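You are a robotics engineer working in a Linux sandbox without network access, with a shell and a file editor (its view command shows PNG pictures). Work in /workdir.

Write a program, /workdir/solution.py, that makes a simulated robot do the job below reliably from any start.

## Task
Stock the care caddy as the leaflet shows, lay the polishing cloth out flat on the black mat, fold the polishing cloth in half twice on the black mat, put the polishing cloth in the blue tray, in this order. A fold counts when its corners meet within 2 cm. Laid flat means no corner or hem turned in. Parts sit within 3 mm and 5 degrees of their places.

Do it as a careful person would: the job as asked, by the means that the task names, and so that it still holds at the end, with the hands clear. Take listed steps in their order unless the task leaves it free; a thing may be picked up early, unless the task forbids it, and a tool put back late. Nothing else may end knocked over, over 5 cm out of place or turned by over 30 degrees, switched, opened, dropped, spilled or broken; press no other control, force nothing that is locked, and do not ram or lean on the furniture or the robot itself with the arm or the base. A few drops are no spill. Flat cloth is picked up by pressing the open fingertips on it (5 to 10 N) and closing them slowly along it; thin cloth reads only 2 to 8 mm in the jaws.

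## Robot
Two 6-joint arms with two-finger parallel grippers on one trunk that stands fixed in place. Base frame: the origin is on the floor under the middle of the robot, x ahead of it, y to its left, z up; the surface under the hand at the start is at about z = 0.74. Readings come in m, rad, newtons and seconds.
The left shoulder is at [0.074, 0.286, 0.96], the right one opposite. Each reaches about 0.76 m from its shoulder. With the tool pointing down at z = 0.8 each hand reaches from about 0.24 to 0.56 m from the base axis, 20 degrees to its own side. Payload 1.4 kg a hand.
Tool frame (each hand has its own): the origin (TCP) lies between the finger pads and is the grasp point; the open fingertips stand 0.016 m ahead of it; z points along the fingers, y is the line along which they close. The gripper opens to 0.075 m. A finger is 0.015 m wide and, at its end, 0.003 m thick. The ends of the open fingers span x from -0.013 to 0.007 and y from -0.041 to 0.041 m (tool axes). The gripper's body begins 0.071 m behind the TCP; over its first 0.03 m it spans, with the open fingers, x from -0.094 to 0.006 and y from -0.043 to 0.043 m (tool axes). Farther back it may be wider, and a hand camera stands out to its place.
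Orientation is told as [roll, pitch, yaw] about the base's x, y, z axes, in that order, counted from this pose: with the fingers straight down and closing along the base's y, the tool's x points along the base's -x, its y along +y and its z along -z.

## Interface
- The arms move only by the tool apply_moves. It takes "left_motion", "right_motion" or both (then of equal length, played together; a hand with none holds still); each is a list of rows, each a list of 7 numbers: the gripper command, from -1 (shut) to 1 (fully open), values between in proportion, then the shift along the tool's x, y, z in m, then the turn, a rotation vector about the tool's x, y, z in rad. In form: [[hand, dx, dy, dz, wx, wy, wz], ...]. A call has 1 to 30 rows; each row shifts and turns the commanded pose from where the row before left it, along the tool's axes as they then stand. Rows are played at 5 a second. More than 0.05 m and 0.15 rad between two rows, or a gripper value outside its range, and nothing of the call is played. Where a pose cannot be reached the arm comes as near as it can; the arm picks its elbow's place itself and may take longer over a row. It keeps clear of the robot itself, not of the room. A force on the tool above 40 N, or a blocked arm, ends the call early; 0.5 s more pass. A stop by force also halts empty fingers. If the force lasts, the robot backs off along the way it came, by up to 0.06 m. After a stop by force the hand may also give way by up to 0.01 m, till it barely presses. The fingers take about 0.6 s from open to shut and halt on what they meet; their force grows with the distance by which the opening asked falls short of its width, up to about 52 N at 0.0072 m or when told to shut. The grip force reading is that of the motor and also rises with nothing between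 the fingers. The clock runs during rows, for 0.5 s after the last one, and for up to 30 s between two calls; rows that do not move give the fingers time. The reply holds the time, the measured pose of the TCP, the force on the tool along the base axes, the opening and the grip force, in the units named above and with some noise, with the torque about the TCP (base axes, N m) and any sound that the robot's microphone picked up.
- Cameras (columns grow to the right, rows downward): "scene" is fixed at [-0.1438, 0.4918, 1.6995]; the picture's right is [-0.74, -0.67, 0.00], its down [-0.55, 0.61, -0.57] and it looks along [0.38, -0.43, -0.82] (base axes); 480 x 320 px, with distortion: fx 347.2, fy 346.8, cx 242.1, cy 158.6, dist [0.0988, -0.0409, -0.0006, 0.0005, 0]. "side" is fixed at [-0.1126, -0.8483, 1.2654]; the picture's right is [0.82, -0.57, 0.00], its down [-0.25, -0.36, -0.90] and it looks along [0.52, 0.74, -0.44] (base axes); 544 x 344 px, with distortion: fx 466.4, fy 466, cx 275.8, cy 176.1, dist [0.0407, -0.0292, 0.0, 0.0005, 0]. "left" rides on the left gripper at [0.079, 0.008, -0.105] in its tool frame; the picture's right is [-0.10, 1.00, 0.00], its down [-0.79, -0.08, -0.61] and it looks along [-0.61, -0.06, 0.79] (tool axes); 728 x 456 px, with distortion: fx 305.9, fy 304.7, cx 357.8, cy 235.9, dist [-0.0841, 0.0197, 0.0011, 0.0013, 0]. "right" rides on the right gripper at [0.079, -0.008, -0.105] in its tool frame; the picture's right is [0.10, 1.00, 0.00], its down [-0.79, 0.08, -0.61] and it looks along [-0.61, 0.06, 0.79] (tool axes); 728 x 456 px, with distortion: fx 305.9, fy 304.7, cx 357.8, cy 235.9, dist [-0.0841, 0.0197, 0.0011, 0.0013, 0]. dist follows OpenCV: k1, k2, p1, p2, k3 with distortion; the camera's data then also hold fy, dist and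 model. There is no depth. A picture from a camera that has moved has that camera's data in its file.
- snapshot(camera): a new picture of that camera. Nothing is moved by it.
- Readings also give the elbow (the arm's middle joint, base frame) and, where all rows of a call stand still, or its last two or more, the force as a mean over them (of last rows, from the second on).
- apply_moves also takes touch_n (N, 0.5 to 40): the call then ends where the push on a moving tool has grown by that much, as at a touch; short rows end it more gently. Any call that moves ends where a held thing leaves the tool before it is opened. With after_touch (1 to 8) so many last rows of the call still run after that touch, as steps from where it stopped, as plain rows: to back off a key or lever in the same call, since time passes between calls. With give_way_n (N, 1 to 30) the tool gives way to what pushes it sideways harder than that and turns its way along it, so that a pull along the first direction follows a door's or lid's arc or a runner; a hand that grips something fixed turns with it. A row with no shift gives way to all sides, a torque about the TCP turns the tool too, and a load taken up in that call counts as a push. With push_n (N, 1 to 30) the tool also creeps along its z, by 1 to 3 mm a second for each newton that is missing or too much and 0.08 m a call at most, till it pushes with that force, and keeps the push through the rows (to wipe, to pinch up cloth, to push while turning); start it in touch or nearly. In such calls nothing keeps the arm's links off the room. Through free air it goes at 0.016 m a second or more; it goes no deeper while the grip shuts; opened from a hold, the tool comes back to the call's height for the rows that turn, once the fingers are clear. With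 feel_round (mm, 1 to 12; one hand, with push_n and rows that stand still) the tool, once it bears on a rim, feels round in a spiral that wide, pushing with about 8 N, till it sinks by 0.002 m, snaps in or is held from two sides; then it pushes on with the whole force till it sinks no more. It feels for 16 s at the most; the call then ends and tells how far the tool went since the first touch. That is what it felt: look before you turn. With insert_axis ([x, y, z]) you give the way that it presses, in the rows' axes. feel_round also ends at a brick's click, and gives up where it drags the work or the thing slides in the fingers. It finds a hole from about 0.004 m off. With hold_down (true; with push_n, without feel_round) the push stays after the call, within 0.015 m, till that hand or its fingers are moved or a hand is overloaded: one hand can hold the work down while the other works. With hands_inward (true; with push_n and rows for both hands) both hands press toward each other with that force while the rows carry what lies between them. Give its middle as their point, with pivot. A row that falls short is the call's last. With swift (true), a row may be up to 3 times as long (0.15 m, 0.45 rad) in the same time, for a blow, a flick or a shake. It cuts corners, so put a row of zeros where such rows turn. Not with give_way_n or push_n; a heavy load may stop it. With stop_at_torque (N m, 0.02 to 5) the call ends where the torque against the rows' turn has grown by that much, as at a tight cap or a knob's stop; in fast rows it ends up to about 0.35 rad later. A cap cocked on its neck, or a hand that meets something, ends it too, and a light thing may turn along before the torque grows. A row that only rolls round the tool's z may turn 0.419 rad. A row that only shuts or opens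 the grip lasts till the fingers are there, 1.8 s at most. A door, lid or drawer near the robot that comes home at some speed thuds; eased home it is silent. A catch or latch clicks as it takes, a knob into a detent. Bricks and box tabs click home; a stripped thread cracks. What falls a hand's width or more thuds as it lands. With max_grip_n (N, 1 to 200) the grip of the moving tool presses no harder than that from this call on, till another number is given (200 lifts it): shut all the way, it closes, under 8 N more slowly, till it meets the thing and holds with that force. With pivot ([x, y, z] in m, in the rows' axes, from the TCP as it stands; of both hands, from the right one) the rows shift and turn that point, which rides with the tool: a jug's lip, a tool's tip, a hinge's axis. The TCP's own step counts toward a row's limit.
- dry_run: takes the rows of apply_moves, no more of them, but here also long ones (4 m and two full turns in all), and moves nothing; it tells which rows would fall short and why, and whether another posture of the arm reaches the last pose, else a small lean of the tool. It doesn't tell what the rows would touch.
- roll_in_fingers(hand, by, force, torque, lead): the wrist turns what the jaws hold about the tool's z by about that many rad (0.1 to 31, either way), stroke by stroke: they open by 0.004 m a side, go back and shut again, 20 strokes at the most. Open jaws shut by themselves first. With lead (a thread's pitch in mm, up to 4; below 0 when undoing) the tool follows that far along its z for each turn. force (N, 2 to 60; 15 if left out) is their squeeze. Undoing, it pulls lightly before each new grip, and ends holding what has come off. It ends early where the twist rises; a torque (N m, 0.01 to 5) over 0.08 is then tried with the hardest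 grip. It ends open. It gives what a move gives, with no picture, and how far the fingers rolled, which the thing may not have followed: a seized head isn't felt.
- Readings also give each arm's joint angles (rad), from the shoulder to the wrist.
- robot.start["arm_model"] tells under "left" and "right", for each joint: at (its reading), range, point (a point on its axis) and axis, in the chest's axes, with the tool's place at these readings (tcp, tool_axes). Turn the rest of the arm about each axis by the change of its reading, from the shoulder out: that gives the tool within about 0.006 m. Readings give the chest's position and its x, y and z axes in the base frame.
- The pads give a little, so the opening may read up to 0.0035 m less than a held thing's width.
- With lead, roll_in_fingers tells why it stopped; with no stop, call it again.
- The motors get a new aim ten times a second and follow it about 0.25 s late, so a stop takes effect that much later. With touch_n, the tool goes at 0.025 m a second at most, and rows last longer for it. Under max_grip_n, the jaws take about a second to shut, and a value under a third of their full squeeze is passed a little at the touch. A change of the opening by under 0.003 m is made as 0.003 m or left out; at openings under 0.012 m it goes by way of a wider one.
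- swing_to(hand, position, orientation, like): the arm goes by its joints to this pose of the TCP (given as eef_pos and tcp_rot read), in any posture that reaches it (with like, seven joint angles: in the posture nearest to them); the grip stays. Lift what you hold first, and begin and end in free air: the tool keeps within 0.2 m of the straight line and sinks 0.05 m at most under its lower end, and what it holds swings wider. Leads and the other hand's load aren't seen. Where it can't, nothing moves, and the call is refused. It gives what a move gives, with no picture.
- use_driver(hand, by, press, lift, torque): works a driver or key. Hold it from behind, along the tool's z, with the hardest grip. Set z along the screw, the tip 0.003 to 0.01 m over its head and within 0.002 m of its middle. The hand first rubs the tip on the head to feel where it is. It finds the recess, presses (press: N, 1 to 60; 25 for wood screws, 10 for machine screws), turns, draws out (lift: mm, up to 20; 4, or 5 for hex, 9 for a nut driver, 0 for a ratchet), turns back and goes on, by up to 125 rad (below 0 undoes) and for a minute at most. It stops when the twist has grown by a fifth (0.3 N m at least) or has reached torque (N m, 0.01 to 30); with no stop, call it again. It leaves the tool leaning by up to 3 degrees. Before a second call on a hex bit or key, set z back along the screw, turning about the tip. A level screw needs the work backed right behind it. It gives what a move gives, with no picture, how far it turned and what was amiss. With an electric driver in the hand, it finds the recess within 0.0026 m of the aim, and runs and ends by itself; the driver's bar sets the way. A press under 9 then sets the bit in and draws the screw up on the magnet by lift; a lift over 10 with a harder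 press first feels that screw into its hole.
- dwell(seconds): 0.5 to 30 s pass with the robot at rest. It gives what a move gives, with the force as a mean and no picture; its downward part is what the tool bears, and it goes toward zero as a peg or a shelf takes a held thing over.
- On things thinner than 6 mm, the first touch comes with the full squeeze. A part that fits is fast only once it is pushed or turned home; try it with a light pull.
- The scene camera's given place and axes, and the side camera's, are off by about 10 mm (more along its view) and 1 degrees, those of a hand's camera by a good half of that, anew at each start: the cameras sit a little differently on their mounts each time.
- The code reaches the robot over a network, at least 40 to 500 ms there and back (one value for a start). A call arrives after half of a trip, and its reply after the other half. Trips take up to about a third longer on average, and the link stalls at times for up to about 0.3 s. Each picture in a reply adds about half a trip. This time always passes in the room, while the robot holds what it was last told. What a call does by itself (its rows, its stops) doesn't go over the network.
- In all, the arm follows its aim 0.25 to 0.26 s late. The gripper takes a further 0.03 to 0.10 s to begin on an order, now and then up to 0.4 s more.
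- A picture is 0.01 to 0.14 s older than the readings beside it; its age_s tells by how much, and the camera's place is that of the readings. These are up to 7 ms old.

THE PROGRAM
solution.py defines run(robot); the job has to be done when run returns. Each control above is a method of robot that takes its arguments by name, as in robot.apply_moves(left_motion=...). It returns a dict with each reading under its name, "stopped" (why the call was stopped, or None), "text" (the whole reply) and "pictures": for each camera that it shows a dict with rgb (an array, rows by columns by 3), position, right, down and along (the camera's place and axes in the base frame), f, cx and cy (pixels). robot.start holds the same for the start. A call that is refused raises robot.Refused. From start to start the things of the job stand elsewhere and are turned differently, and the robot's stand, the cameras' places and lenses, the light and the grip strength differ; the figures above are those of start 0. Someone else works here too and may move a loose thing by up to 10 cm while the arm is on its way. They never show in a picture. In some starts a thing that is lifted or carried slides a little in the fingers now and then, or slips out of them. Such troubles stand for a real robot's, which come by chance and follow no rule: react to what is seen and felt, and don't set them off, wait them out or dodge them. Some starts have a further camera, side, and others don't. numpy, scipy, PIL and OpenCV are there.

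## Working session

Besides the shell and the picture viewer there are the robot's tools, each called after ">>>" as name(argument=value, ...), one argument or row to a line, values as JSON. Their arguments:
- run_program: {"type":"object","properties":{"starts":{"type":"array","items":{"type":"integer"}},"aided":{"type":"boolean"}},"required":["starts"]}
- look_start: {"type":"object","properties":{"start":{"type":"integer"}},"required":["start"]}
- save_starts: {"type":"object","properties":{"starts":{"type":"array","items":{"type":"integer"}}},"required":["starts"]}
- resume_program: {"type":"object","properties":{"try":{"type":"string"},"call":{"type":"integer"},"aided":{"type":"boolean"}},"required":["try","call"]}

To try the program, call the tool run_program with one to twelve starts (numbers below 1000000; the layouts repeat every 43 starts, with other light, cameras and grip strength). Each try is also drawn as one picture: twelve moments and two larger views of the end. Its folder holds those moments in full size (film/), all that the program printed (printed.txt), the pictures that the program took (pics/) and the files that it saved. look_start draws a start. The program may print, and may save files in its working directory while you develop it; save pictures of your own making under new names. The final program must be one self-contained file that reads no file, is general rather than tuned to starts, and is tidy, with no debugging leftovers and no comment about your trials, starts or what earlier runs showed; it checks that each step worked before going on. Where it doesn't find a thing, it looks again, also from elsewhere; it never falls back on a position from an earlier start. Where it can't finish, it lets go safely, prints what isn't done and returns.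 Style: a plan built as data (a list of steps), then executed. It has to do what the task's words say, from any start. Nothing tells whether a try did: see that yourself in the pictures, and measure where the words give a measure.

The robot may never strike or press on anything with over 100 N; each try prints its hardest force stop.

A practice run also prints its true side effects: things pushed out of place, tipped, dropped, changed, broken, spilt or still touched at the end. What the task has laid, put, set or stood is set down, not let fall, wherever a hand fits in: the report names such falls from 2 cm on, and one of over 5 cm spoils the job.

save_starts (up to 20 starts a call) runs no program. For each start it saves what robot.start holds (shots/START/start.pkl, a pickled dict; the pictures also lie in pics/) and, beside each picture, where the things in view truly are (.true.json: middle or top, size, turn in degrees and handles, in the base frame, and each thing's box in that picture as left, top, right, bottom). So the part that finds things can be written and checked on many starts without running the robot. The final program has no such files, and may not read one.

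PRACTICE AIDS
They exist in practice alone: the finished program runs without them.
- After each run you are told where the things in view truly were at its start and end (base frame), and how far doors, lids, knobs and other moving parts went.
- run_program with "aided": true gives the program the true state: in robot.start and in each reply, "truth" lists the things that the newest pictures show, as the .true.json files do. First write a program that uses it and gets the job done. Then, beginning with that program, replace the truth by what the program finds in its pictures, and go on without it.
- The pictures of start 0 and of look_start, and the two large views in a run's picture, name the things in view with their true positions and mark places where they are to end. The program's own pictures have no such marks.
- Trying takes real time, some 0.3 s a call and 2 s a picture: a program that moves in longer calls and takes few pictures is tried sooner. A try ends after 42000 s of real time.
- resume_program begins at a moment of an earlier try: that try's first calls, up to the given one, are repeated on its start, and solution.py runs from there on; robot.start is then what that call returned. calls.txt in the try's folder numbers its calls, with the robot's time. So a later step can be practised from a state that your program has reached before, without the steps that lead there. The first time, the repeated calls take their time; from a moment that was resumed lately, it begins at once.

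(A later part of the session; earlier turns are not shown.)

```bash
cd /workdir && cat src/l_folding.py
```

```text
class Folding(Spreading):
    """Folding the flat cloth twice, each time by lifting its middle line and laying it down doubled, and putting it away."""

    # The way of the fingers as they lay a doubled cloth down, as (distance before the end, height).
    FIRST_LAYING = [(0.21, 0.185), (0.205, 0.135), (0.19, 0.115), (0.13, 0.105), (0.07, 0.06), (0.03, 0.025), (0.008, 0.012), (0, 0.004)]
    SECOND_LAYING = [(0.195, 0.15), (0.19, 0.105), (0.175, 0.09), (0.13, 0.075), (0.085, 0.045), (0.06, 0.025), (0.008, 0.016), (0, 0.008)]

    HEMS, HEM_WIDTH = {"left": [2, 3], "right": [0, 1]}, 0.045

    def is_halved(self):
        quad = self.quad
        return self.on_mat() and quad.fill > 0.95 and 0.135 < quad.box.min() < 0.156 and 0.275 < quad.size[1] < 0.3

    def is_bundle(self):
        """Whether the cloth has about the shape that two folds give it."""
        return 0.015 < self.seen.area < 0.024 and self.quad.fill > 0.78 and self.quad.box.max() < 0.18

    def is_quartered(self):
        return self.is_bundle() and self.on_mat() and self.quad.fill > 0.92 and self.quad.box.max() < 0.153

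    def in_tray_axes(self, points):
        return apply(inverse(level_frame(self.cell.tray.place)), points)[..., :2]

    def is_over_tray(self):
        return self.is_bundle() and np.abs(self.in_tray_axes(self.seen.middle)).max() < 0.07

    def is_in_tray(self):
        return self.is_bundle() and np.abs(self.in_tray_axes(self.seen.outline)).max() < Tray.half[0] + 0.003

    def hem_middle(self, side):
        """The middle of the hem on this hand's side, from a close picture."""
        quad, ends = self.quad, self.HEMS[side]
        cloth = self.close_up(side, quad.middle, 0.24)
        tips = [self.tip_in(cloth, quad.corners[i], -quad.inwards[i]) for i in ends]
        meetings = [cloth.corner(tip, quad.inwards[i]) for tip, i in zip(tips, ends)]
        corners = np.array([tip if meeting is None else meeting for tip, meeting in zip(tips, meetings)])
        say('   hem', side, I(corners - quad.corners[ends]), I(np.array(tips) - corners), I(apart(*corners)))
        across = np.cross(UP, unit(corners[1] - corners[0]))
        beside = cloth.outline[np.linalg.norm(cloth.outline - corners.mean(axis=0), axis=1) < 0.03] - corners.mean(axis=0)
        return corners.mean(axis=0) + (np.median(beside @ across) if len(beside) else 0.0) * across

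    def hem_tracks(self, side, point):
        """Tracks on which a hand lifts the cloth by this point of a side hem, and lays it down square to the robot."""
        quad, sign = self.quad, self.hands[side].sign
        end = np.array([max(self.middle[0], 0.42), self.best_place()[1] + sign * (apart(point, quad.middle) + 0.004), MAT_Z])
        stations = [(point + rise * UP, quad.yaw) for rise in (0.0, 0.07, 0.13, 0.185)] + [(end + [-back, 0, rise], 0.0) for back, rise in self.FIRST_LAYING]
        tracks = [Track(side, Grasp(point, -level(quad.yaw)), 3 * askew + abs(lean - 0.15),
                        [with_tips_at(spot, tool_axes(yaw - sign * (math.pi / 2 - askew), lean)) for spot, yaw in stations], -quad.yaw)
                  for askew in (0.0, 0.2, 0.4) for lean in (0.15, 0.27, 0.0)]
        return [track for track in tracks if self.cell.room_at(side, np.array(track.poses), 0.01).min() > 0.002]

    def fold_once(self):
        """Both hands lift the cloth by the middles of its side hems, and lay it down with the fold away from the robot."""
        hems = {side: self.quad.corners[self.HEMS[side]].mean(axis=0) for side in SIDES}
        team = self.pick(self.teams({side: self.hem_tracks(side, at_height(hems[side] + 0.017 * unit(self.quad.middle - hems[side]), MAT_Z))
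                                     for side in SIDES}, 8))
        self.hover({track.side: track.poses[0] for track in team}, self.HEM_WIDTH, 0.11)
        for track in team:
            off = (self.hem_middle(track.side) - hems[track.side]) * [1, 1, 0]
            track.poses = [shifted(pose, off) for pose in track.poses]
        if len(self.pinch({track.side: track.poses[0] for track in team}, self.HEM_WIDTH, lift=0.03)) < 2:
            raise Hindered("the cloth did not come up in the fingers")
        tent(self)
        self.carry({track.side: track.poses[1:] for track in team})
        self.let_go({track.side: track.inward() for track in team}, wipe=0.025)

    def across_strip(self, side, depth):
        """From a close picture, the point on the halved cloth's middle line this far in from its open edge, and that line."""
        cloth = self.close_up(side, self.quad.middle, 0.24)
        corners = np.array([self.tip_in(cloth, self.quad.middle, -self.quad.inwards[i], 0.2) for i in (0, 3)])
        say('   strip', I(corners - self.quad.corners[[0, 3]]), I(apart(*corners)))
        ahead = np.cross(unit(corners[1] - corners[0]), UP)
        edge = cloth.outline[np.abs((cloth.outline - corners.mean(axis=0)) @ np.cross(UP, ahead)) < 0.03]
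        return at_height(corners.mean(axis=0) + (np.min((edge - corners.mean(axis=0)) @ ahead) + depth) * ahead, MAT_Z), ahead

    def second_fold(self, sides, point, ahead, width):
        """The track on which one of these hands lifts the halved cloth by this point and lays it down doubled."""
        end = np.array([point[0], self.middle[1] + 0.1, MAT_Z])
        stations = [(point + rise * UP, 0.0) for rise in (0.06, 0.11, 0.15)] + [(end + [0, -back, rise], 1.0) for back, rise in self.SECOND_LAYING]
        teams = []
        for side in sides:
            options = [option for option in self.options(side, point, heading(ahead), width) if abs(wrap(option[1] - heading(ahead), math.pi)) < 0.01]
            teams += self.teams({side: [self.track(side, Grasp(point, -np.cross(UP, ahead)), option, stations, -heading(ahead)) for option in options]})
        return self.pick(teams, width)[0]

    def fold_again(self):
        """One hand raises a ridge of both layers across the middle, takes that, and lays the cloth down with the fold to the left."""
        cell, quad = self.cell, self.quad
        depth = quad.size[0] - 0.012
        track = self.second_fold(SIDES, at_height(quad.middle, MAT_Z), level(quad.yaw), 0.05)
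        side = track.side
        lookout = shifted(track.poses[0], -0.045 * level(quad.yaw))
        self.hover({side: lookout}, OPEN_WIDTH, 0.12)
        point, ahead = self.across_strip(side, depth)
        lean = self.on_table(side, point, [heading(ahead)], OPEN_WIDTH)[0]
        if not np.isfinite(lean):
            raise Hindered("the hand cannot get at the fold")
        pose = with_tips_at(point, tool_axes(heading(ahead), lean))
        cell.move({side: cell.above(side, pose, 0.04)})
        if not self.pinch({side: pose}, OPEN_WIDTH):
            raise Hindered("the cloth did not come up in the fingers")
        cell.move({side: raised(pose, 0.02)}, persist=True)
        cell.set_grips({side: grip_for(0.04)}, 3)
        cell.move({side: [cell.above(side, pose, 0.1), cell.above(side, lookout, 0.12)]}, {side: grip_for(0.05)}, rest=1)
        track = self.second_fold([side], *self.across_strip(side, 0.07), 0.05)
        cell.move({side: cell.above(side, track.poses[0], 0.06)})
        if not self.pinch({side: track.poses[0]}, 0.05, 3.0, 0.03):
            raise Hindered("the cloth did not come up in the fingers")
        say('  jaw', self.hands[side].width)
        self.carry({side: track.poses[1:]})
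        self.let_go({side: track.inward()}, wipe=0.025)

    def square_up(self, width=0.07):
        """Closes the fingers part way on the stack of corners from both sides, which pushes the layers into line."""
        corner, inward = self.quad.corners[0], self.quad.inwards[0]
        cell, point = self.cell, at_height(corner + 0.017 * inward, MAT_Z)
        teams = [team for side in SIDES for team in self.teams(
            {side: [self.track(side, Grasp(point, inward), option, []) for option in self.options(side, point, heading(inward), width)
                    if abs(wrap(option[1] - heading(inward), math.pi)) < 0.3]})]
        track, = self.pick(teams, width)
        self.hover({track.side: track.poses[0]}, width)
        tip = self.tip_in(self.close_up(track.side, corner), corner, -inward)
        self.press({track.side: shifted(track.poses[0], (tip - corner) * [1, 1, 0] - 0.003 * inward)}, 6.0)
        cell.set_grips({track.side: grip_for(0.016)}, round(width / 0.009))
        cell.set_grips({track.side: grip_for(0.045)}, 3)
        self.lift_off([track.side])

    def find_tray(self):
        view = self.cell.look_at("left", self.cell.tray.place, 0.04, 0.26)
        self.cell.tray = self.cell.find(Tray, "left", [view], ndimage.binary_dilation(view.cached(clothiness) > 0.7, iterations=4))
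        return view

    def find_in_tray(self):
        view = self.find_tray()
        self.seen = self.look_round(at_height(self.cell.tray.place, MAT_Z), [view])
        if self.seen.area < 0.006 or not self.seen.free.all():
            return self.find()
        self.quad = Quad(self.seen)

    def centre_in_tray(self):
        middle = at_height(self.cell.tray.place, MAT_Z)
        off = (self.seen.middle - middle) * [1, 1, 0]
        self.drag(["left"], self.seen.middle - 0.035 * unit(off), -off)

    def put_away(self):
        """The left hand takes the folded cloth by the corner where both folds meet, and draws it over the rim into the tray."""
        cell, side, quad = self.cell, "left", self.quad
        self.find_tray()
        corner, outward = quad.corners[2], -quad.inwards[2]
        grasp, way = Grasp(at_height(corner - 0.026 * outward, MAT_Z), -outward), level(wrap(cell.tray.place[2], math.pi / 2) + math.pi / 4)
        end = at_height(cell.tray.place, MAT_Z) + 0.073 * way + 0.012 * np.cross(UP, way)
        stations = [(grasp.point + share * (end - 0.09 * way - grasp.point) + rise * UP, share)
                    for share, rise in ((0.15, 0.05), (0.6, 0.055), (1.0, 0.055))]
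        stations += [(end - back * way + rise * UP, 1.0) for back, rise in ((0.04, 0.04), (0.005, 0.025), (0.0, 0.008))]
        track, = self.pick(self.teams({side: [self.track(side, grasp, option, stations, wrap(heading(way) - heading(outward)))
                                              for option in self.options(side, grasp.point, heading(outward), 0.06)[:8]]}), 0.03)
        self.hover({side: track.poses[0]}, 0.06)
        tip = self.tip_in(self.close_up(side, corner), corner, outward)
        if not self.pinch({side: shifted(track.poses[0], (tip + 0.004 * outward - corner) * [1, 1, 0])}, 0.06, 6.0, 0.025):
            raise Hindered("the cloth did not come up in the fingers")
        self.carry({side: track.poses[1:]})
        self.let_go({side: np.zeros(3)}, 0.03)
```

```bash
cd /workdir && wc -l src/*.py && cat src/h_cloth_hands.py src/m_plan.py
```

```text
   170 src/a_base.py
   187 src/b_motion.py
   202 src/c_view.py
   213 src/d_landmarks.py
   106 src/e_calibration.py
    87 src/e_room.py
   242 src/f_cell.py
   143 src/g_cloth_sight.py
   250 src/h_cloth_hands.py
   153 src/i_part_sight.py
   425 src/j_stocking.py
   272 src/k_spreading.py
   164 src/l_folding.py
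    73 src/m_plan.py
  2687 total


class Grasp:
    """A place to pinch the cloth, the way into the cloth from there, and the tip that it was measured from."""

    def __init__(self, point, inward, tip=None):
        self.point, self.inward, self.tip = np.array(point, float), inward, tip


class Track:
    """One hand's way with the cloth: its poses from the pinch on, and how far it turns on the way."""

    def __init__(self, side, grasp, cost, poses, turn=0.0):
        self.side, self.grasp, self.cost, self.poses, self.turn = side, grasp, cost, poses, turn
        self.bulk = None

    def inward(self):
        return rot(self.turn * UP) @ self.grasp.inward


class ClothHands:
    """Finding the cloth, and pinching, sliding and releasing it."""

    WIDTH, FORCE, DEPTH = 0.045, 7.0, 0.026
    ROUNDS, LEVEL = 2, 1.0

    def __init__(self, cell):
        self.cell, self.hands = cell, cell.hands
        self.seen = self.quad = None

    @property
    def middle(self):
        return at_height(self.cell.mat.place, MAT_Z)

    def on_ground(self, point):
        return at_height(point, self.cell.ground(point))

    def footprint(self, views, centre, half, step=0.001):
        things, walls = [[thing for name, thing in self.cell.room.things.items() if name in names] for names in ([*HOLES, "caddy"], ["leaflet"])]
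        return Footprint(views, centre, half, self.cell.ground(centre) + 0.003, things, step, walls)

    def close_up(self, side, centre, half=0.1):
        return self.footprint([self.cell.look(side)], centre, half)

    @staticmethod
    def tip_in(cloth, near, outward, within=0.045):
        tip = cloth.outermost(near, outward, within)
        if tip is None:
            raise Hindered("the cloth is not where it was seen")
        return tip

    def view_of_mat(self, side):
        """A picture, set right by the mat's edges where it shows them."""
        view, mat = self.cell.look(side), self.cell.mat
        cloth = ndimage.binary_dilation(view.cached(clothiness) > 0.7, iterations=6)
        seen = sight(view, mat, mat.place, (10, 5, 3), [0.008] * 3 + [0.015] * 3, cloth)
        if seen and seen[2] > 0.6:
            view.pose = view.tool @ nudge(seen[0]) @ view.mount
        return view

    def look_round(self, centre, views):
        """The cloth near this point, from as many more pictures as it takes to see all its edge."""
        side = "left" if centre[1] > self.middle[1] else "right"
        for back, yaw in [(0.16, -0.35), (0.13, 0.45), (0.05, -1.1), (0.05, 1.1)]:
            views = views + [self.cell.look_at(side, centre, back, 0.22, yaw)]
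            cloth = self.footprint(views, centre, 0.26)
            if len(views) > 1 and cloth.free.all():
                break
        return cloth

    def find(self):
        """Looks for the cloth on the mat, and round the mat if it is not there."""
        cell, (x, y, _) = self.cell, self.middle
        with contextlib.suppress(Hindered):
            cell.travel({side: cell.stance(side, [max(x - 0.06, 0.27), y + hand.sign * 0.21, 1.06], -hand.sign * 0.9)
                         for side, hand in self.hands.items()}, dict.fromkeys(SIDES, OPEN_WIDTH), rest=1)
        views = [self.view_of_mat(side) for side in SIDES]
        rough = self.footprint(views, self.middle, 0.56, 0.004)
        places = [rough.middle] * bool(rough.area > 0.006) + list(self.middle + [[0.12, 0.36, 0], [-0.1, 0.36, 0], [0, -0.3, 0], [-0.15, 0, 0]])
        for place in places:
            on_mat = cell.ground(place) == MAT_Z
            self.seen = self.footprint(views, place, 0.28)
            if not (on_mat and self.seen.area > 0.006 and self.seen.free.all()):
                self.seen = self.look_round(place, views * on_mat)
            if self.seen.area > 0.006:
                self.quad = Quad(self.seen)
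                return
        raise Trouble("the polishing cloth was not found")

    def on_mat(self):
        return bool(np.all(np.abs(apply(inverse(level_frame(self.cell.mat.place)), self.seen.outline)[:, :2]) < MAT_HALF))

    def holds(self, side):
        return self.hands[side].grip < -0.9 and 0.0005 < self.hands[side].width < 0.03

    def on_table(self, side, points, yaws, width):
        """For each yaw, the least lean (nan if there is none) at which both fingertips can stand on this point, or on each of several."""
        leans, fitting = np.radians([0, 8, 16, -8, 24, 32, -16, 40]), True
        for point in np.atleast_2d(points):
            poses = with_tips_at(point, tool_axes(np.asarray(yaws, float)[:, None], leans))
            fitting &= (self.cell.room_at(side, poses, width + 0.005) > 0.002) & (self.cell.room_at(side, raised(poses, 0.025), width) > 0.002)
        return np.where(fitting.any(axis=1), leans[fitting.argmax(axis=1)], np.nan)

    def options(self, side, points, ridge, width=WIDTH):
        """Ways to set the fingers on these points, as (cost, yaw, lean); best with the ridge between them along that heading."""
        radial = self.cell.radial(side, np.atleast_2d(points)[0])
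        yaws = radial + wrap(ridge - radial + np.radians(np.arange(0, 360, 15)))
        return sorted((0.5 * abs(wrap(yaw - ridge, math.pi)) + 0.8 * abs(lean) + 0.1 * abs(yaw - radial), yaw, lean)
                      for yaw, lean in zip(yaws, self.on_table(side, points, yaws, width)) if np.isfinite(lean))

    def along(self, side, stations, yaw, lean, turn):
        """Poses through stations (point, share of the turn done); the last stands on the table. None if out of reach."""
        poses = []
        for point, share in stations[:-1]:
            poses.append(self.cell.leaning(side, point, tool_axes(yaw + share * turn, lean * max(0.0, 1 - 2 * share))))
            if poses[-1] is None:
                return None
        end = stations[-1][0]
        last = self.on_table(side, end, [yaw + turn], 0.03)[0]
        if np.isfinite(last):
            return poses + [with_tips_at(end, tool_axes(yaw + turn, last))]
        last = self.cell.leaning(side, end + 0.008 * UP, tool_axes(yaw + turn), width=0.03)
        return None if last is None else poses + [last]

    def track(self, side, grasp, option, stations, turn=0.0):
        cost, yaw, lean = option
        poses = self.along(side, stations, yaw, lean, turn) if stations else []
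        if poses is None:
            return None
        poses = [with_tips_at(grasp.point, tool_axes(yaw, lean))] + poses
        return Track(side, grasp, cost + 0.8 * math.acos(min(1.0, -poses[-1][2, 2])) + 3 * abs(poses[-1][2, 1]), poses, turn)

    def teams(self, tracks, count=3):
        """The cheapest few choices (cost, a track for each hand that has any) in which the arms keep clear of each other."""
        waiting = {side: [Track(side, None, 0.0, [self.cell.home(side)])] for side in SIDES if side not in tracks}
        pairs = itertools.product(*[filter(None, {**tracks, **waiting}[side]) for side in SIDES])
        found = []
        for pair in sorted(pairs, key=lambda pair: pair[0].cost + pair[1].cost):
            for track in pair:
                track.bulk = track.bulk or self.cell.bulk_at(track.side, track.poses, self.WIDTH)
            if between(pair[0].bulk, pair[1].bulk).min() > 0.012:
                found.append((pair[0].cost + pair[1].cost, [track for track in pair if track.grasp]))
                if len(found) == count:
                    break
        return found

    def pick(self, teams, width=WIDTH):
        """The cheapest of these teams that the robot itself lets through."""
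        for _, team in sorted(teams, key=lambda team: team[0])[:8]:
            closer = {track.side: [0, -0.015 * self.hands[track.side].sign * (len(team) - 1), 0] for track in team}
            if self.cell.can({track.side: [shifted(track.poses[0], closer[track.side])] + track.poses for track in team}, width):
                return team
        raise Hindered("the hands cannot get at the cloth there")

    def hover(self, poses, width, height=0.065):
        """Brings the fingers over these poses at that width; a hand with none goes home."""
        cell = self.cell
        goals = {side: cell.above(side, poses[side], height) if side in poses else cell.home(side) for side in SIDES}
        cell.travel(goals, dict.fromkeys(poses, width), rest=1)

    def approach(self, poses):
        """Brings the fingertips exactly over these poses, close above the cloth."""
        self.cell.move({side: [raised(pose, 0.018), raised(pose, 0.009)] for side, pose in poses.items()}, speed=0.12, rest=1)
        self.cell.rig.trim(list(poses))

    def press(self, poses, force):
        """Sets the fingertips down at these poses, and leans on both alike with about this force."""
        self.approach(poses)
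        self.cell.move(poses, speed=0.12, rest=2)
        for _ in range(self.ROUNDS):
            goals = {}
            for side, pose in poses.items():
                hand, now = self.hands[side], self.cell.pose(side)
                over = hand.force[2] - force
                turn = rot(self.LEVEL * (rotvec(pose[:3, :3] @ now[:3, :3].T) @ now[:3, 0]) * now[:3, 0])
                goals[side] = with_tips_at(tips_of(hand.goal) + np.clip(over / (1200 if over > 0 else 450), -0.012, 0.012) * UP, turn @ hand.goal[:3, :3])
            self.cell.rig.go(goals, rest=1)

    def touch(self, poses, force):
        """Lets the shut fingertips creep down at these poses till they bear on the cloth."""
        self.approach(poses)
        self.cell.move({side: raised(pose, 0.002) for side, pose in poses.items()}, speed=0.12)
        self.cell.rig.play({side: [(self.hands[side].goal, -1.0)] * 4 for side in poses}, push_n=force)

    def pinch(self, poses, width=WIDTH, force=FORCE, lift=0.04):
        """Presses the open fingertips on the cloth, closes them and lifts a little. Returns the hands that hold it."""
        cell, hands = self.cell, {side: self.hands[side] for side in poses}
        self.press(poses, force)
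        grips = [grip_for(w) for w in np.linspace(width, 0.006, round(width / 0.009))] + [-1.0]
        for _ in range(2):
            if not cell.rig.play({side: [(hand.goal, grip) for grip in grips if grip <= max(hand.grip, -1.0)] for side, hand in hands.items()}):
                break
        cell.move({side: cell.above(side, pose, lift) for side, pose in poses.items()}, dict.fromkeys(poses, -1.0), speed=0.12, persist=True)
        return [side for side in poses if self.holds(side)]

    def carry(self, ways, speed=0.13):
        """Takes the hands through these poses, and on past any that they cannot quite reach."""
        while self.cell.move(ways, speed=speed, persist=True) and self.cell.rig.legs_left:
            ways = {side: way[-self.cell.rig.legs_left:] for side, way in ways.items()}

    def lower(self, sides):
        """Brings those of these hands that hold the cloth in the air over the mat, and down."""
        cell, ways = self.cell, {}
        for side in sides:
            point = cell.tips(side)
            if self.holds(side) and point[2] > MAT_Z + 0.03:
                spot = np.clip(point, np.maximum(self.middle - 0.16, [0.3, -1, 0]), self.middle + 0.16)
                ways[side] = [cell.stance(side, at_height(spot, z), heading(cell.pose(side)[:3, 1]) - math.pi / 2) for z in (point[2], MAT_Z + 0.008)]
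        if ways:
            self.carry(ways)

    def lift_off(self, sides):
        self.cell.move({side: self.cell.above(side, self.cell.pose(side), 0.06) for side in sides}, persist=True)

    def let_go(self, inwards, width=WIDTH, wipe=0.0):
        """Opens the fingers on the table, the inner one staying where it is; wipes outward by so much, and lifts them."""
        cell, paths = self.cell, {}
        self.lower(inwards)
        for side, inward in inwards.items():
            closing = cell.pose(side)[:3, 1] * [1, 1, 0]
            away = -width / 2 * (closing @ inward) * closing
            paths[side] = [(shifted(self.hands[side].goal, share * away), grip_for(share * width)) for share in (0.25, 0.5, 0.75, 1, 1)]
        if cell.rig.play(paths):
            cell.set_grips(dict.fromkeys(inwards, grip_for(width)), 3)
        if wipe:
            cell.shift({side: 0.006 * UP - wipe * inward for side, inward in inwards.items()}, speed=0.06)
        self.lift_off(inwards)

    def put_down(self):
        """Lowers whatever the hands hold to the mat, and opens them."""
        holding = [side for side in SIDES if self.holds(side)]
        if holding:
            self.let_go(dict.fromkeys(holding, np.zeros(3)))

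    def strokes(self, side, start, end, yaw=None):
        """Tracks on which the shut fingertips slide along the table from start to end, best at this yaw."""
        return [Track(side, Grasp(start, unit(start - end)), cost, [with_tips_at(point, tool_axes(yaw, lean)) for point in (start, end)])
                for cost, yaw, lean in self.options(side, [start, end], self.cell.radial(side, start) if yaw is None else yaw, 0.01)[:9]]

    def slide(self, team, force=4.0):
        """Presses the shut fingertips on the cloth and draws it along their tracks."""
        self.hover({track.side: track.poses[0] for track in team}, 0.0, 0.035)
        self.touch({track.side: track.poses[0] for track in team}, force)
        self.cell.shift({track.side: (track.poses[1] - track.poses[0])[:3, 3] for track in team}, speed=0.06, push_n=force)
        self.lift_off([track.side for track in team])

    def drag(self, sides, start, by):
        """One of these hands draws the cloth along from a point."""
        start = at_height(start, MAT_Z)
        self.slide(self.pick([team for side in sides for team in self.teams({side: self.strokes(side, start, start + by)})], 0.0))


def always():
    return True


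@dataclasses.dataclass
class Step:
    """A step of the job. Each try does the first of its actions whose condition holds, and then looks."""

    name: str
    actions: list
    done: Callable
    tries: int
    look: Callable = always
    put_down: Callable = always
    fall_back: "Step" = None


def make_plan(cell):
    stocking, cloth = Stocking(cell), Folding(cell)
    flat = Step("lay the polishing cloth out flat on the black mat", [(always, cloth.spread)],
                cloth.is_flat, 32, cloth.find, cloth.put_down)
    return [
        Step("find the black mat, the care caddy and the blue tray", [(always, cell.survey)], lambda: cell.caddy is not None, 2),
        *[Step(f"stand the {part.name} in its hole in the care caddy", [(always, partial(stocking.stock, part))],
               partial(stocking.has_stocked, part), 9, put_down=stocking.put_down) for part in PARTS],
        Step("find the polishing cloth", [(always, cloth.find)], lambda: cloth.quad is not None, 2),
        flat,
        Step("fold the polishing cloth in half", [(cloth.is_flat, cloth.fold_once)],
             cloth.is_halved, 2, cloth.find, cloth.put_down, flat),
        Step("fold the polishing cloth in half again", [(cloth.is_halved, cloth.fold_again), (cloth.is_bundle, cloth.square_up)],
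             cloth.is_quartered, 4, cloth.find, cloth.put_down, flat),
        Step("put the polishing cloth in the blue tray", [(cloth.is_over_tray, cloth.centre_in_tray), (cloth.is_bundle, cloth.put_away)],
             cloth.is_in_tray, 4, cloth.find_in_tray, cloth.put_down, flat),
        Step("draw the hands clear", [(always, cell.withdraw)], cell.is_withdrawn, 2),
    ]


def carry_out(step, mishaps):
    """Tries a step till it is seen to be done; true if it is."""
    for _ in range(step.tries):
        action = next((action for applies, action in step.actions if applies()), None)
        if step.done() or action is None:
            break
        begin(step)
        try:
            action()
        except mishaps as mishap:
            print(f"{step.name}: {mishap}"); say('MISHAP', mishap, short_trace() if not isinstance(mishap, Trouble) else '')
            step.put_down()
        tag('over'); step.look(); after(step)
    return step.done()


def run(robot):
    cell = Cell(robot)
    plan, mishaps = make_plan(cell), (Trouble, robot.Refused, ValueError, IndexError)
    index, fresh_starts = first_step(plan), 4
    try:
        while index < len(plan):
            step = plan[index]
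            if carry_out(step, mishaps):
                index += 1
            elif step.fall_back and fresh_starts:
                index, fresh_starts = plan.index(step.fall_back), fresh_starts - 1; say('FALL BACK')
            else:
                raise Trouble("a step could not be finished")
    except mishaps as mishap:
        print(f"Stopped, since {mishap}. Not done: " + "; ".join(step.name for step in plan[index:-1])); say('STOPPED', mishap, short_trace())
        with contextlib.suppress(*mishaps):
            plan[index].put_down()
            cell.withdraw()
```

```bash
cd /workdir && cat src/k_spreading.py dev/x_dev.py dev/hooks.py
```

```text
class Spreading(ClothHands):
    """Laying the cloth out flat: hanging it up and laying it down till it is open, then seeing to its corners."""

    SIDE_LENGTH, HANG = 0.283, 0.265
    CORNER_HANDS = ("right", "right", "left", "left")

    def __init__(self, cell):
        super().__init__(cell)
        self.luck = np.random.default_rng(0)
        self.spent, self.tried, self.areas, self.passed = [], [], [], set()

    def best_place(self):
        """Where on the mat the middle of the open cloth is easiest to reach."""
        return np.clip([0.42, 0.0, MAT_Z], self.middle - [0.028, 0.02, 0], self.middle + [0.028, 0.02, 0])

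    def doubtful(self, quad):
        """The corners that may be turned in."""
        return [i for i in np.argsort(-quad.blunt) if quad.missing[i] > 0.018 or i not in self.passed and max(quad.blunt[i], 0.6 * quad.missing[i]) > 0.0055]

    def is_flat(self):
        quad = self.quad
        return (self.seen.area > 0.078 and self.on_mat() and not self.doubtful(quad) and quad.sides.min() > 0.274 and quad.dent < 0.009
                and abs(quad.yaw) < 0.25 and apart(quad.middle, self.best_place()) < 0.05)

    def grasp(self, tip):
        return Grasp(self.on_ground(tip.point + self.DEPTH * tip.inward), tip.inward, tip.point)

    def aim(self, side, tip):
        """How far a close picture shows a tip of the cloth from where it was seen."""
        cloth = self.close_up(side, tip)
        if np.min(np.linalg.norm((cloth.outline - tip)[:, :2], axis=1), initial=1) > 0.022:
            raise Hindered("the cloth is not where it was seen")
        return min([(near.point - tip) * [1, 1, 0] for near in cloth.tips() if apart(near.point, tip) < 0.025], key=np.linalg.norm, default=0.0)

    def take(self, team):
        """Pinches with each hand, and once more with one that missed."""
        self.hover({track.side: track.poses[0] for track in team}, self.WIDTH)
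        for deeper in (0.0, 0.008):
            held = self.pinch({track.side: shifted(track.poses[0], self.aim(track.side, track.grasp.tip) + deeper * track.grasp.inward)
                               for track in team})
            team = [track for track in team if track.side not in held]
            if not team:
                return
            self.cell.move({track.side: self.cell.above(track.side, track.poses[0], 0.065) for track in team},
                           {track.side: grip_for(self.WIDTH) for track in team}, rest=2)
        raise Hindered("the cloth did not come up in the fingers")

    def stretch(self):
        """Draws the hands apart till the cloth is taut between them; returns their distance."""
        def spread():
            return apart(self.cell.tips("left"), self.cell.tips("right"))

        asked = spread()
        while asked < 0.44 and all(self.holds(side) for side in SIDES):
            stopped = self.cell.shift({side: [0, hand.sign * 0.012, 0] for side, hand in self.hands.items()}, speed=0.1)
            asked += 0.024
            pull = (self.hands["right"].force[1] - self.hands["left"].force[1]) / 2
            if stopped or (asked - spread() > 0.015 and pull > 2.3) or asked - spread() > 0.035:
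                return spread() - 0.006 - 0.002 * max(pull - 2, 0)
        return spread()

    @staticmethod
    def descent(start, end, hang):
        """Points from which a hanging cloth lands with its tail at start, and is drawn out and dragged on to end."""
        along, length = unit((end - start) * [1, 1, 0]), apart(start, end)
        profile = [(0.0, 1.08), (0.04, 0.92), (0.2, 0.76), (0.55, 0.5), (0.88, 0.25), (1.04, 0.13)]
        points = [at_height(start + min(run * hang, length - 0.03) * along, MAT_Z + rise * hang) for run, rise in profile]
        return points + [at_height(end - 0.008 * along, MAT_Z + 0.018), end]

    def laying(self, side, width, way):
        """One hand's stations as both lay down a cloth held this wide, away from the robot (way 1) or toward it."""
        end = self.best_place() + [0.125 * way, self.hands[side].sign * width / 2, 0.001]
        start = np.array([max(self.middle[0] - 0.26, 0.215) if way > 0 else self.middle[0] + 0.2, *end[1:]])
        return [(point, 1.0) for point in self.descent(start, end, self.HANG)]

    def hanging_teams(self, pair, width):
        """Teams that take the cloth by a left and a right place, turn it square and lay it down as it trails."""
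        edge, low = pair[0].point - pair[1].point, (pair[0].point + pair[1].point) / 2
        swing = wrap(math.pi / 2 - heading(edge))
        options = [self.options(side, grasp.point, heading(grasp.inward))[:9] for side, grasp in zip(SIDES, pair)]
        trailing = np.cross(unit(edge), self.seen.middle - low)[2]
        teams = []
        for way in (1, -1) if abs(swing) < 2.1 else ():
            tracks = {}
            for side, grasp, choices in zip(SIDES, pair, options):
                sign, laying = self.hands[side].sign, self.laying(side, width, way)
                top = np.array([min(laying[0][0][0], 0.55), self.best_place()[1], 1.07])
                stations = [(at_height(low + share * (top - low), low[2] + share ** 0.6 * (top[2] - low[2]))
                             + sign * (0.5 - 0.04 * share) * rot(share * swing * UP) @ edge, share) for share in (0.15, 0.4, 0.7, 1.0)]
                askew = wrap(heading(grasp.inward) - heading(-sign * edge))
                tracks[side] = [self.track(side, grasp, option, stations + laying, swing + np.clip(askew, -1, 1) - askew) for option in choices]
            teams += [(cost + 0.3 * abs(swing) + np.clip(-60 * way * trailing, 0, 3), team) for cost, team in self.teams(tracks)]
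        return teams

    def hang(self, first, second, width):
        """Takes the cloth up taut between both hands, and lays it down on the mat."""
        cell = self.cell
        team = self.pick([team for pair in ((first, second), (second, first)) for team in self.hanging_teams(pair, width) if team[0] < 3.5])
        yield
        self.take(team)
        self.carry({track.side: track.poses[1:5] for track in team}, 0.2)
        width, way = self.stretch(), np.sign(team[0].poses[-1][0, 3] - self.middle[0])
        poses = {track.side: self.along(track.side, self.laying(track.side, width, way), heading(track.poses[0][:3, 1]) - math.pi / 2 + track.turn, 0, 0)
                 for track in team}
        if None in poses.values() or not cell.can(poses, 0.0):
            poses = {track.side: track.poses[5:] for track in team}
        self.carry(poses, 0.15)
        self.spent = [cell.tips(side) for side in SIDES]
        self.let_go({track.side: track.inward() for track in team})

    def drape(self, grasp, hang=0.37):
        """Hangs the cloth from one place and draws it out across the mat."""
        teams = []
        for side in SIDES:
            options, tracks = self.options(side, grasp.point, heading(grasp.inward))[:4], []
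            for direction in np.radians([-90, -115, -70, 90, 115, 70]):
                along, turn = level(direction), wrap(direction + math.pi - heading(grasp.inward))
                end = self.middle + 0.004 * UP + 0.4 * hang * along + [np.clip(0.41 - self.middle[0], -0.05, 0.05), 0, 0]
                descent = self.descent(end - 1.2 * hang * along, end, hang)
                tail = np.array([at_height(point, MAT_Z + 0.01) for point in descent[:3]])
                snags = sum(thing.distance(tail).min() < 0.03 for thing in self.cell.room.things.values())
                stations = [(at_height(grasp.point + share * (descent[0] - grasp.point), grasp.point[2] + share ** 0.5 * hang), share)
                            for share in (0.1, 0.35, 0.65)] + [(point, 1.0) for point in descent]
                tracks += [self.track(side, grasp, (cost + (1.1 - part) * abs(turn) + snags + abs(along[0]) / 2, yaw, lean), stations, part * turn)
                           for cost, yaw, lean in options for part in (1.0, 0.5)]
            teams += self.teams({side: tracks})
        track, = self.pick(teams)
        yield
        self.take([track])
        self.carry({track.side: track.poses[1:]}, 0.2)
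        self.spent = []
        self.let_go({track.side: track.inward()})

    def beside(self, tip):
        """A grasp some way along the longer straight edge that runs from a tip, or None if it has no such edge."""
        run, way = max((self.seen.straight_run(tip.index, way), way) for way in (-1, 1))
        index = tip.index + way * min(run - 12, 110)
        inward = np.cross(UP, unit(self.seen.at(index + 10) - self.seen.at(index - 10)))
        return Grasp(self.on_ground(self.seen.at(index) + 0.016 * inward), unit(inward + tip.inward), tip.point) if run > 70 else None

    def liftings(self):
        """Ways to take the cloth up and lay it down again, as (promise, action, its grasps)."""
        cloth = self.seen
        tips = cloth.tips()
        stuck = len(self.areas) > 3 and max(self.areas[-3:]) < min(max(self.areas[:-3]) + 0.003, 0.06)
        rim = [Tip(cloth.at(i), np.cross(UP, unit(cloth.at(i + 15) - cloth.at(i - 15))), i, 0.03) for i in range(0, len(cloth.outline), 90)]
        heaped = self.cell.ground(cloth.middle) < MAT_Z
        found = [((0.6 if stuck else 0.1) * tip.chance * (0.1 if heaped and tip.inward[0] < -0.1 else 1), self.drape, [self.grasp(tip)])
                 for tip in tips + rim]
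        for first, second in () if heaped else itertools.combinations(tips, 2):
            length = apart(first.point, second.point)
            if 0.15 < length <= 0.31:
                found.append((cloth.hem_chance(first, second), self.hang, [self.grasp(first), self.grasp(second), 0.24]))
            for end, corner in ((first, second), (second, first)) if length > 0.29 and cloth.area < 0.06 else ():
                if self.beside(corner):
                    found.append((0.4 * corner.chance, self.hang, [self.grasp(end), self.beside(corner), 0.3]))
        return found

    def freshness(self, grasps):
        """Less than 1 for places at which the cloth was last held, or could not be taken."""
        used = [sum(apart(grasp.point, point) < 0.05 for point in self.spent) for grasp in grasps if isinstance(grasp, Grasp)]
        return 0.8 ** sum(used) * 0.3 ** min(used)

    def pull_corners(self, ends):
        """Presses each hand on a corner and draws it out; ends tells where each lies, its way inward and where it belongs."""
        def team_for(tips, inset=0.018):
            return self.pick(self.teams({side: self.strokes(side, at_height(tips[side] + inset * inward, MAT_Z), at_height(goal + inset * inward, MAT_Z))
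                                         for side, (_, inward, goal) in ends.items()}), 0.0)

        self.hover({track.side: track.poses[0] for track in team_for({side: end[0] for side, end in ends.items()})}, 0.05, 0.08)
        self.slide(team_for({side: self.tip_in(self.close_up(side, tip), tip, -inward) for side, (tip, inward, _) in ends.items()}))

    def tauten(self, quad):
        """Draws out both diagonals, and with that moves the cloth toward its best place."""
        off = self.best_place() - quad.middle
        middle, yaw = quad.middle + off * min(1.0, 0.04 / np.linalg.norm(off)), quad.yaw - np.clip(quad.yaw, -0.2, 0.2)
        outwards = level(yaw + np.radians([-135, -45, 45, 135]))
        goals, tips = middle + (self.SIDE_LENGTH / math.sqrt(2) + 0.006) * outwards, quad.corners
        for diagonal in sorted([(0, 2), (1, 3)], key=lambda pair: apart(*quad.corners[list(pair)])):
            self.pull_corners({self.CORNER_HANDS[i]: (tips[i], -outwards[i], goals[i]) for i in diagonal})
            tips = middle + (quad.corners - quad.middle) @ rot((quad.yaw - yaw) * UP)

    def inspect(self, side, corner, inward):
        """A corner's tip and how blunt it is, as seen from over the cloth, from where one that only stands up looks whole."""
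        spot = corner + 0.075 * inward
        poses = [with_tips_at(spot, tool_axes(yaw, lean)) for _, yaw, lean in self.options(side, spot, heading(inward) + math.pi / 2) if level(yaw) @ inward < 0.3]
        track, = self.pick(self.teams({side: [Track(side, Grasp(spot, inward), 0.0, [pose]) for pose in poses]}), OPEN_WIDTH)
        self.hover({side: track.poses[0]}, OPEN_WIDTH, 0.075)
        cloth = self.close_up(side, corner)
        tip = self.tip_in(cloth, corner + 0.01 * inward, -inward, 0.05)
        edge = cloth.outline[np.linalg.norm(cloth.outline - tip, axis=1) < 0.05]
        say('   blunt', round(1000 * cloth.bluntness(tip, inward), 1))
        return at_height(edge[(edge - tip) @ inward < 0.005].mean(axis=0), MAT_Z), cloth.bluntness(tip, inward)

    def skim(self, side, start, end, inward, rise):
        """Feels for the cloth at start, and passes the shut fingertips to end this high above it."""
        cell, hand = self.cell, self.hands[side]
        track, = self.pick(self.teams({side: self.strokes(side, start, end, heading(inward) + math.pi / 2)}), 0.0)
        self.hover({side: track.poses[0]}, 0.0, 0.035)
        self.touch({side: track.poses[0]}, 3.0)
        height = hand.pose[2, 3] + rise
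        cell.shift({side: (rise + 0.003) * UP})
        for share in [0.0] + [1 / 7] * 7:
            cell.shift({side: share * (end - start) + 0.8 * (height - hand.pose[2, 3]) * UP}, speed=0.08)
        self.lift_off([side])

    def turn_out(self, quad, i):
        """Looks closely at a corner, and brushes it open if it is turned over."""
        side, corner, inward = self.CORNER_HANDS[i], at_height(quad.corners[i], MAT_Z), quad.inwards[i]
        for rise in (0.003, 0.0015, None):
            tip, blunt = self.inspect(side, corner, inward)
            if blunt < 0.0065 and quad.missing[i] < 0.018 or blunt < 0.005:
                return self.passed.add(i)
            if rise:
                self.skim(side, tip + (max(blunt, quad.missing[i]) + 0.022) * inward, tip - (quad.missing[i] + 0.022) * inward, inward, rise)

    def scrape(self, quad, side):
        """Draws one side of the cloth out over the mat's edge and back, which strips out whatever is tucked under it."""
        ends = [i for i in range(4) if self.CORNER_HANDS[i] == side]
        out, hem = np.array([0.0, self.hands[side].sign, 0.0]), quad.corners[ends].mean(axis=0)
        tucked = np.clip(max(1.5 * quad.missing[ends].max(), self.SIDE_LENGTH - quad.sides[1::2].min()), 0.025, 0.06)
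        run = MAT_HALF[1] - np.min((quad.corners[ends] - self.middle) @ out) + tucked + 0.012
        self.drag([side], hem - max(tucked + 0.025, run + (hem - self.middle) @ out - MAT_HALF[1] + 0.012) * out, run * out)
        self.drag([other_side(side)], 2 * quad.middle - hem + (run + 0.03) * out, -(run + (quad.middle - self.middle) @ out) * out)

    def remedies(self, quad):
        """What may be done for a nearly flat cloth without lifting it, best first."""
        if self.seen.area < 0.062 or quad.fill < 0.86 or quad.missing.max() > 0.04 or abs(quad.yaw) > 0.4:
            return []
        turned = self.doubtful(quad)
        sides = sorted(SIDES, key=lambda side: -sum(quad.blunt[i] for i in range(4) if self.CORNER_HANDS[i] == side))
        narrow = quad.sides[1::2].min() < 0.268 and quad.size[0] > 0.265 or quad.dent > 0.009 and quad.sides.min() > 0.268
        hems = [(self.scrape, side) for side in sides if narrow]
        if self.seen.area < 0.072 or quad.sides.min() < 0.24:
            return hems
        corners = [(self.turn_out, i) for i in turned] + [(self.scrape, self.CORNER_HANDS[i]) for i in turned]
        first = corners + [(self.tauten,)] if quad.sides.min() > 0.265 else [(self.tauten,)] + corners
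        return first + hems + first

    def dress(self):
        """Does the next of these that has not been tried since the cloth was laid; false if none is left."""
        remedies = self.remedies(self.quad)
        for place, remedy in enumerate(remedies):
            if self.tried.count(remedy) < remedies[:place + 1].count(remedy):
                self.tried.append(remedy)
                say('  act', remedy[0].__name__, remedy[1:])
                remedy[0](self.quad, *remedy[1:])
                return True
        return False

    def lift(self):
        """Takes the cloth up and lays it down again, in the most promising way that the hands can go."""
        self.areas.append(self.seen.area)
        chosen = sorted(((promise * self.freshness(grasps) * self.luck.uniform(0.8, 1.2), action, grasps)
                         for promise, action, grasps in self.liftings()), key=lambda choice: -choice[0])
        for promise, action, grasps in chosen[:14]:
            moves = action(*grasps)
            try:
                next(moves)
            except Hindered:
                say('  no plan', action.__name__, round(promise, 2)); continue
            say('  act', action.__name__, round(promise, 2), [label(g) for g in grasps])
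            self.spent += [grasp.point for grasp in grasps[:2]]
            self.tried, self.passed = [], set()
            return next(moves, None)
        raise Trouble("the polishing cloth lies where the hands cannot take it")

    def spread(self):
        if not self.dress():
            self.lift()

I = lambda v: str((np.array(v)*1000).round().astype(int).tolist()).replace(' ', '')
def corners(): return np.array(TR()['own_corners'])
def label(g):
    if not isinstance(g, Grasp) or not TR(): return g if not isinstance(g, Grasp) else '?'
    d = np.linalg.norm((corners() - g.tip)[:, :2], axis=1); return f"{np.argmin(d)}{'' if np.sort(d)[1] > 0.035 else '+'}" if d.min() < 0.022 else '-'
def short_trace(): return ' | '.join(l.strip()[-70:] for l in traceback.format_exc().splitlines() if ('File' in l and 'solution' in l) or 'Error' in l)[-500:]
def state(h, t):
    if h.quad is None: return
    k = corners(); D = np.linalg.norm(k[:, None]-k[None], axis=2); f, q = h.seen, h.quad; more = ''
    if f.area > 0.06 or t[0] != 'S':
        ids = [int(np.argmin(np.linalg.norm(k-p, axis=1))) for p in q.corners]
        more = f"sides {I(q.sides)} fill {q.fill:.3f} dent {I(q.dent)} yaw {math.degrees(q.yaw):.0f} "
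        if t[0] == 'S': more += f"off {I((q.middle-h.best_place())[:2])} miss {I(q.missing)} blunt {I(q.blunt)} true {I([(k[i]-p)@w for i, p, w in zip(ids, q.corners, q.inwards)])} z {I(k[ids, 2]-0.744)}"
        else: more += f"box {I(q.box)} mat {int(h.on_mat())} MEET " + str({f'{i}{j}': int(D[i, j]*1000) for i in range(4) for j in range(i) if D[i, j] < 0.12}).replace(' ', '').replace("'", '')
        if t[0] == 'T': more += f" tray {I(np.abs(h.in_tray_axes(f.outline)).max(0))} mid {I(h.in_tray_axes(f.middle))} top {TR()['top_z']}"
    say('STATE', t, f"open {TR()['lies_open']} area {f.area:.4f}", more); checkpoint(h.cell, h)
def checkpoint(c, h=None):
    os.makedirs('ck', exist_ok=True)
    st = {k: v for k, v in c.rig.robot.start.items() if k != 'pictures'}
    if not os.path.exists('ck/start.pkl'): pickle.dump(dict(st, pictures={s: c.rig.robot.start['pictures'][s] for s in SIDES}), open('ck/start.pkl', 'wb'))
    more = dict(things={n: (type(t).__name__, t.__dict__) for n, t in c.room.things.items()}, tray=c.tray.place, caddy=c.caddy.place)
    k = _STATE['stocking']; more['loose'] = [p.name for p in k.loose]; more['poses'] = {p.name: v for p, v in k.poses.items()}
    pickle.dump(dict(hands={s: {k: v for k, v in h.__dict__.items() if k != 'arm'} for s, h in c.hands.items()}, errors={s: a.errors for s, a in c.arms.items()},
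                     sightings=pickle.dumps([]), mat=c.mat.place, truth=dict(_STATE['truth']), calls=_STATE['calls'], **more), open(f"ck/{_STATE['calls']}.pkl", 'wb'))
def parts_by_truth(c):
    for p in PARTS:
        if TR(p.name): c.room.things[p.name] = p.post(standing(at_height(TR(p.name)['centre'], TR(p.name)['foot_top_z'][0])))
_KINDS = {'lay the': 'S', 'find the polishing': 'S', 'fold the polishing cloth in half again': 'G', 'fold the': 'F', 'put the': 'T'}
def kind(step): return next((v for k, v in _KINDS.items() if step.name.startswith(k)), None)
def begin(step):
    _STATE['n'] = _STATE.get('n', -1) + (kind(step) is not None); _STATE['label'] = f"{kind(step)}{_STATE['n']}" if kind(step) else ''
    tag(('over ' if step.name.startswith('find the pol') else 'do ') + _STATE['label'] if kind(step) else 'survey' if step.name.startswith('find') else 'stock')
def tag(t): _STATE['tag'] = 'over ' + _STATE['label'] if t == 'over' else t
def after(step):
    if kind(step) and TR(): state(_STATE['cloth'], _STATE['label'])
    elif not kind(step) and _STATE['cell'].caddy is not None: checkpoint(_STATE['cell'])
_WORDS = next((l.split()[1:] for l in open('/workdir/dev/resume.txt') if l.strip() and l.split()[0] == os.path.basename(os.getcwd())[:3]), [])
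def first_step(plan):
    c, h, k = _STATE['cell'], plan[6].actions[0][1].__self__, plan[1].put_down.__self__; _STATE.update(cloth=h, stocking=k)
    if _WORDS == ['cloth']:
        tag('survey'); c.survey(); parts_by_truth(c); return 6
    if not _WORDS: return 0
    d = pickle.load(open(f'/workdir/runs/{_WORDS[0]}/ck/{_WORDS[1]}.pkl', 'rb'))
    for s in SIDES: 'probe' in _WORDS[2] or c.hands[s].__dict__.update(d['hands'][s]); c.arms[s].errors = d['errors'][s]
    c.mat, c.tray, c.caddy = Mat(d['mat']), Tray(d['tray']), Caddy(d['caddy']); _STATE['truth'] = d['truth']; _STATE['calls'] = d['calls']
    for n, (cls, x) in d['things'].items(): t = globals()[cls].__new__(globals()[cls]); t.__dict__.update(x); c.room.things[n] = t
    if 'loose' in d: k.loose = [p for p in PARTS if p.name in d['loose']]; k.poses = {p: d['poses'][p.name] for p in PARTS if p.name in d['poses']}
    def look(t='S'): _STATE['label'] = t + 'r'; tag('over'); h.find_in_tray() if t == 'T' else h.find(); state(h, t + 'r'); tag('do')
    def upto(n): del plan[n:]
    for n in ' '.join(_WORDS[2:]).split(';'):
        try: result = eval(n, dict(globals(), c=c, h=h, k=k, look=look, plan=plan, upto=upto))
        except Exception: say('ERROR', short_trace()); result = None
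    return result if type(result) is int else len(plan)
def probe(h, places):
    c = h.cell; x, y, _ = h.middle
    c.travel({side: c.stance(side, [max(x - 0.06, 0.27), y + hand.sign * 0.21, 1.06], -hand.sign * 0.9) for side, hand in h.hands.items()}, dict.fromkeys(SIDES, OPEN_WIDTH), rest=1)
    class Done(Exception): pass
    def stop(poses, *a): raise Done(str({s: (round(math.degrees(heading(p[:3, 1]))) - 90, round(math.degrees(math.acos(-p[2, 2])))) for s, p in poses.items()}))
    h.hover = stop
    for dx, dy, yaw in places:
        q = h.quad = Quad.__new__(Quad); q.yaw = math.radians(yaw); q.middle = h.best_place() + [dx, dy, 0.003]
        q.corners = q.middle + 0.2 * level(q.yaw + np.radians([-135, -45, 45, 135]))
        try: h.fold_once()
        except Done as e: say('ok', dx, dy, yaw, e)
        except Hindered as e: say('no', dx, dy, yaw)
class Enough(Exception): pass
def tent(h):
    if not TR(): return
    k0 = _STATE.get('k0', corners()); ids = [int(np.argmin(np.linalg.norm(k0-p, axis=1))) for p in h.quad.corners]; ahead = level(h.quad.yaw); t = _STATE['tag']; tag('tent'); out = []
    for s in SIDES:
        f = h.close_up(s, h.quad.middle, 0.24); e = h.HEMS[s]; k = corners(); tips = h.cell.tips(s); ee = [ids[i] for i in e]
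        o = f.outline - tips; near = np.abs(o @ np.cross(UP, ahead) + 0.035*h.hands[s].sign) < 0.015; x = o[near] @ ahead
        seen = -(np.median(x[x > 0.06]) + np.median(x[x < -0.06])) / 2
        out.append(f"{s[0]} w {h.hands[s].width*1000:.1f} seen a {seen*1000:.1f} span {np.ptp(x)*1000:.0f} true shift {((k[ee]-k0[ee]).mean(0) @ ahead)*1000:.1f} tips off {((tips - _STATE['hem'][s]) @ ahead)*1000:.1f}")
    say('   TENT', *out); tag(t)
    if _STATE.get('enough'): raise Enough
_hem_middle = Folding.hem_middle
def _spy_hem(h, s):
    m = _hem_middle(h, s); _STATE.setdefault('hem', {})[s] = m
    if TR(): _STATE['k0'] = corners()
    return m + _STATE.get('e', {}).get(s, 0) * level(h.quad.yaw)
Folding.hem_middle = _spy_hem
def f1(h, W, el=0, er=0, enough=True, **k):
    h.HEM_WIDTH = W / 1000; _STATE.update(e=dict(left=el/1000, right=er/1000), enough=enough); h.__dict__.update(k)
    with contextlib.suppress(Enough): h.fold_once()
_run = run
def run(robot):
    robot = Spy(robot)
    if len(_WORDS) > 1: robot.start = pickle.load(open(f'/workdir/runs/{_WORDS[0]}/ck/start.pkl', 'rb'))
    try: _run(robot)
    except Exception: say('CRASH', short_trace())
    say('END')

# ---------------- development hooks ----------------
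import pickle, time, os, sys, traceback
np.set_printoptions(precision=3, suppress=True, linewidth=200)
_LOG = open('log.txt', 'w')
_STATE = dict(calls=0, truth={}, t0=time.time(), shots=0, t=0)
def say(*a):
    print(f"[{_STATE['calls']} t{_STATE['t']} r{time.time()-_STATE['t0']:.0f}]", *a, file=_LOG, flush=True)
def TR(name='polishing cloth'):
    return _STATE['truth'].get(name)
class Spy:
    def __init__(self, robot):
        self._r = robot; self.start = robot.start; self.Refused = robot.Refused
        _STATE['truth'].update({t['name']: t for t in robot.start.get('truth', [])})
    def __getattr__(self, name):
        f = getattr(self._r, name)
        def call(**kw):
            r = f(**kw); _STATE['calls'] += 1; _STATE['t'] = r.get('t', _STATE['t'])
            _STATE['truth'].update({t['name']: t for t in r.get('truth', [])})
            odd = {k: v for k, v in r.items() if k not in ('text', 'truth', 'pictures', 't', 'taken') and not k.startswith(('left_', 'right_', 'chest')) and 'joints allow' not in k and k != 'stops so far' and v is not None}
            if odd and name != 'dry_run': say('   note', name, {k: v for k, v in kw.items() if 'motion' not in k}, str(odd)[:330])
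            if name == 'dry_run' and 'short' in r['text']: print(_STATE['calls'], 'DRY', {k: v for k, v in odd.items()}, file=_CALLS, flush=True)
            return r
        return call
    def __getstate__(self): return dict(start=self.start)
    def __setstate__(self, d): self.__dict__.update(d); self._r = None
_look = Cell.look
def _spy_look(self, side, *a, **k):
    v = _look(self, side, *a, **k); _STATE['shots'] += 1
    os.makedirs('views', exist_ok=True)
    v.name = f"{_STATE['calls']:03d}_{side}"
    d = {k: x for k, x in v.__dict__.items() if k not in ('images', 'hidden', 'rgb')}
    d['png'] = cv2.imencode('.png', v.rgb)[1]; d['hid'] = np.packbits(v.hidden); d['truth'] = dict(_STATE['truth']); d['tag'] = _STATE.get('tag')
    d['tools'] = {s: self.pose(s) for s in SIDES}; d['widths'] = {s: self.hands[s].width for s in SIDES}; d['mat'] = None if self.mat is None else self.mat.place
    pickle.dump(d, open(f'views/{v.name}.pkl', 'wb'))
    return v
Cell.look = _spy_look
def tag(t): _STATE['tag'] = t
_CALLS = open('calls.log', 'w')
_take = Rig.take
def _spy_take(self, reply):
    r = _take(self, reply); c = _STATE.get('cell')
    if c: print(_STATE['calls'], _STATE['t'], sys._getframe(2).f_code.co_name, *[f"{s[0]} tips {((c.tips(s) - MAT_Z*UP)*1000).round().astype(int).tolist()} aim {((h.aim - h.pose)[:3, 3]*1000).round().astype(int).tolist()} F {h.force.round(1).tolist()} w {h.width*1000:.1f} tilt {c.pose(s)[2, 1]*1000:.0f} |".replace(', ', ',') for s, h in self.hands.items()], file=_CALLS, flush=True)
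    return r
Rig.take = _spy_take
_cell = Cell.__init__
def _spy_cell(self, robot): _cell(self, robot); _STATE['cell'] = self
Cell.__init__ = _spy_cell
```

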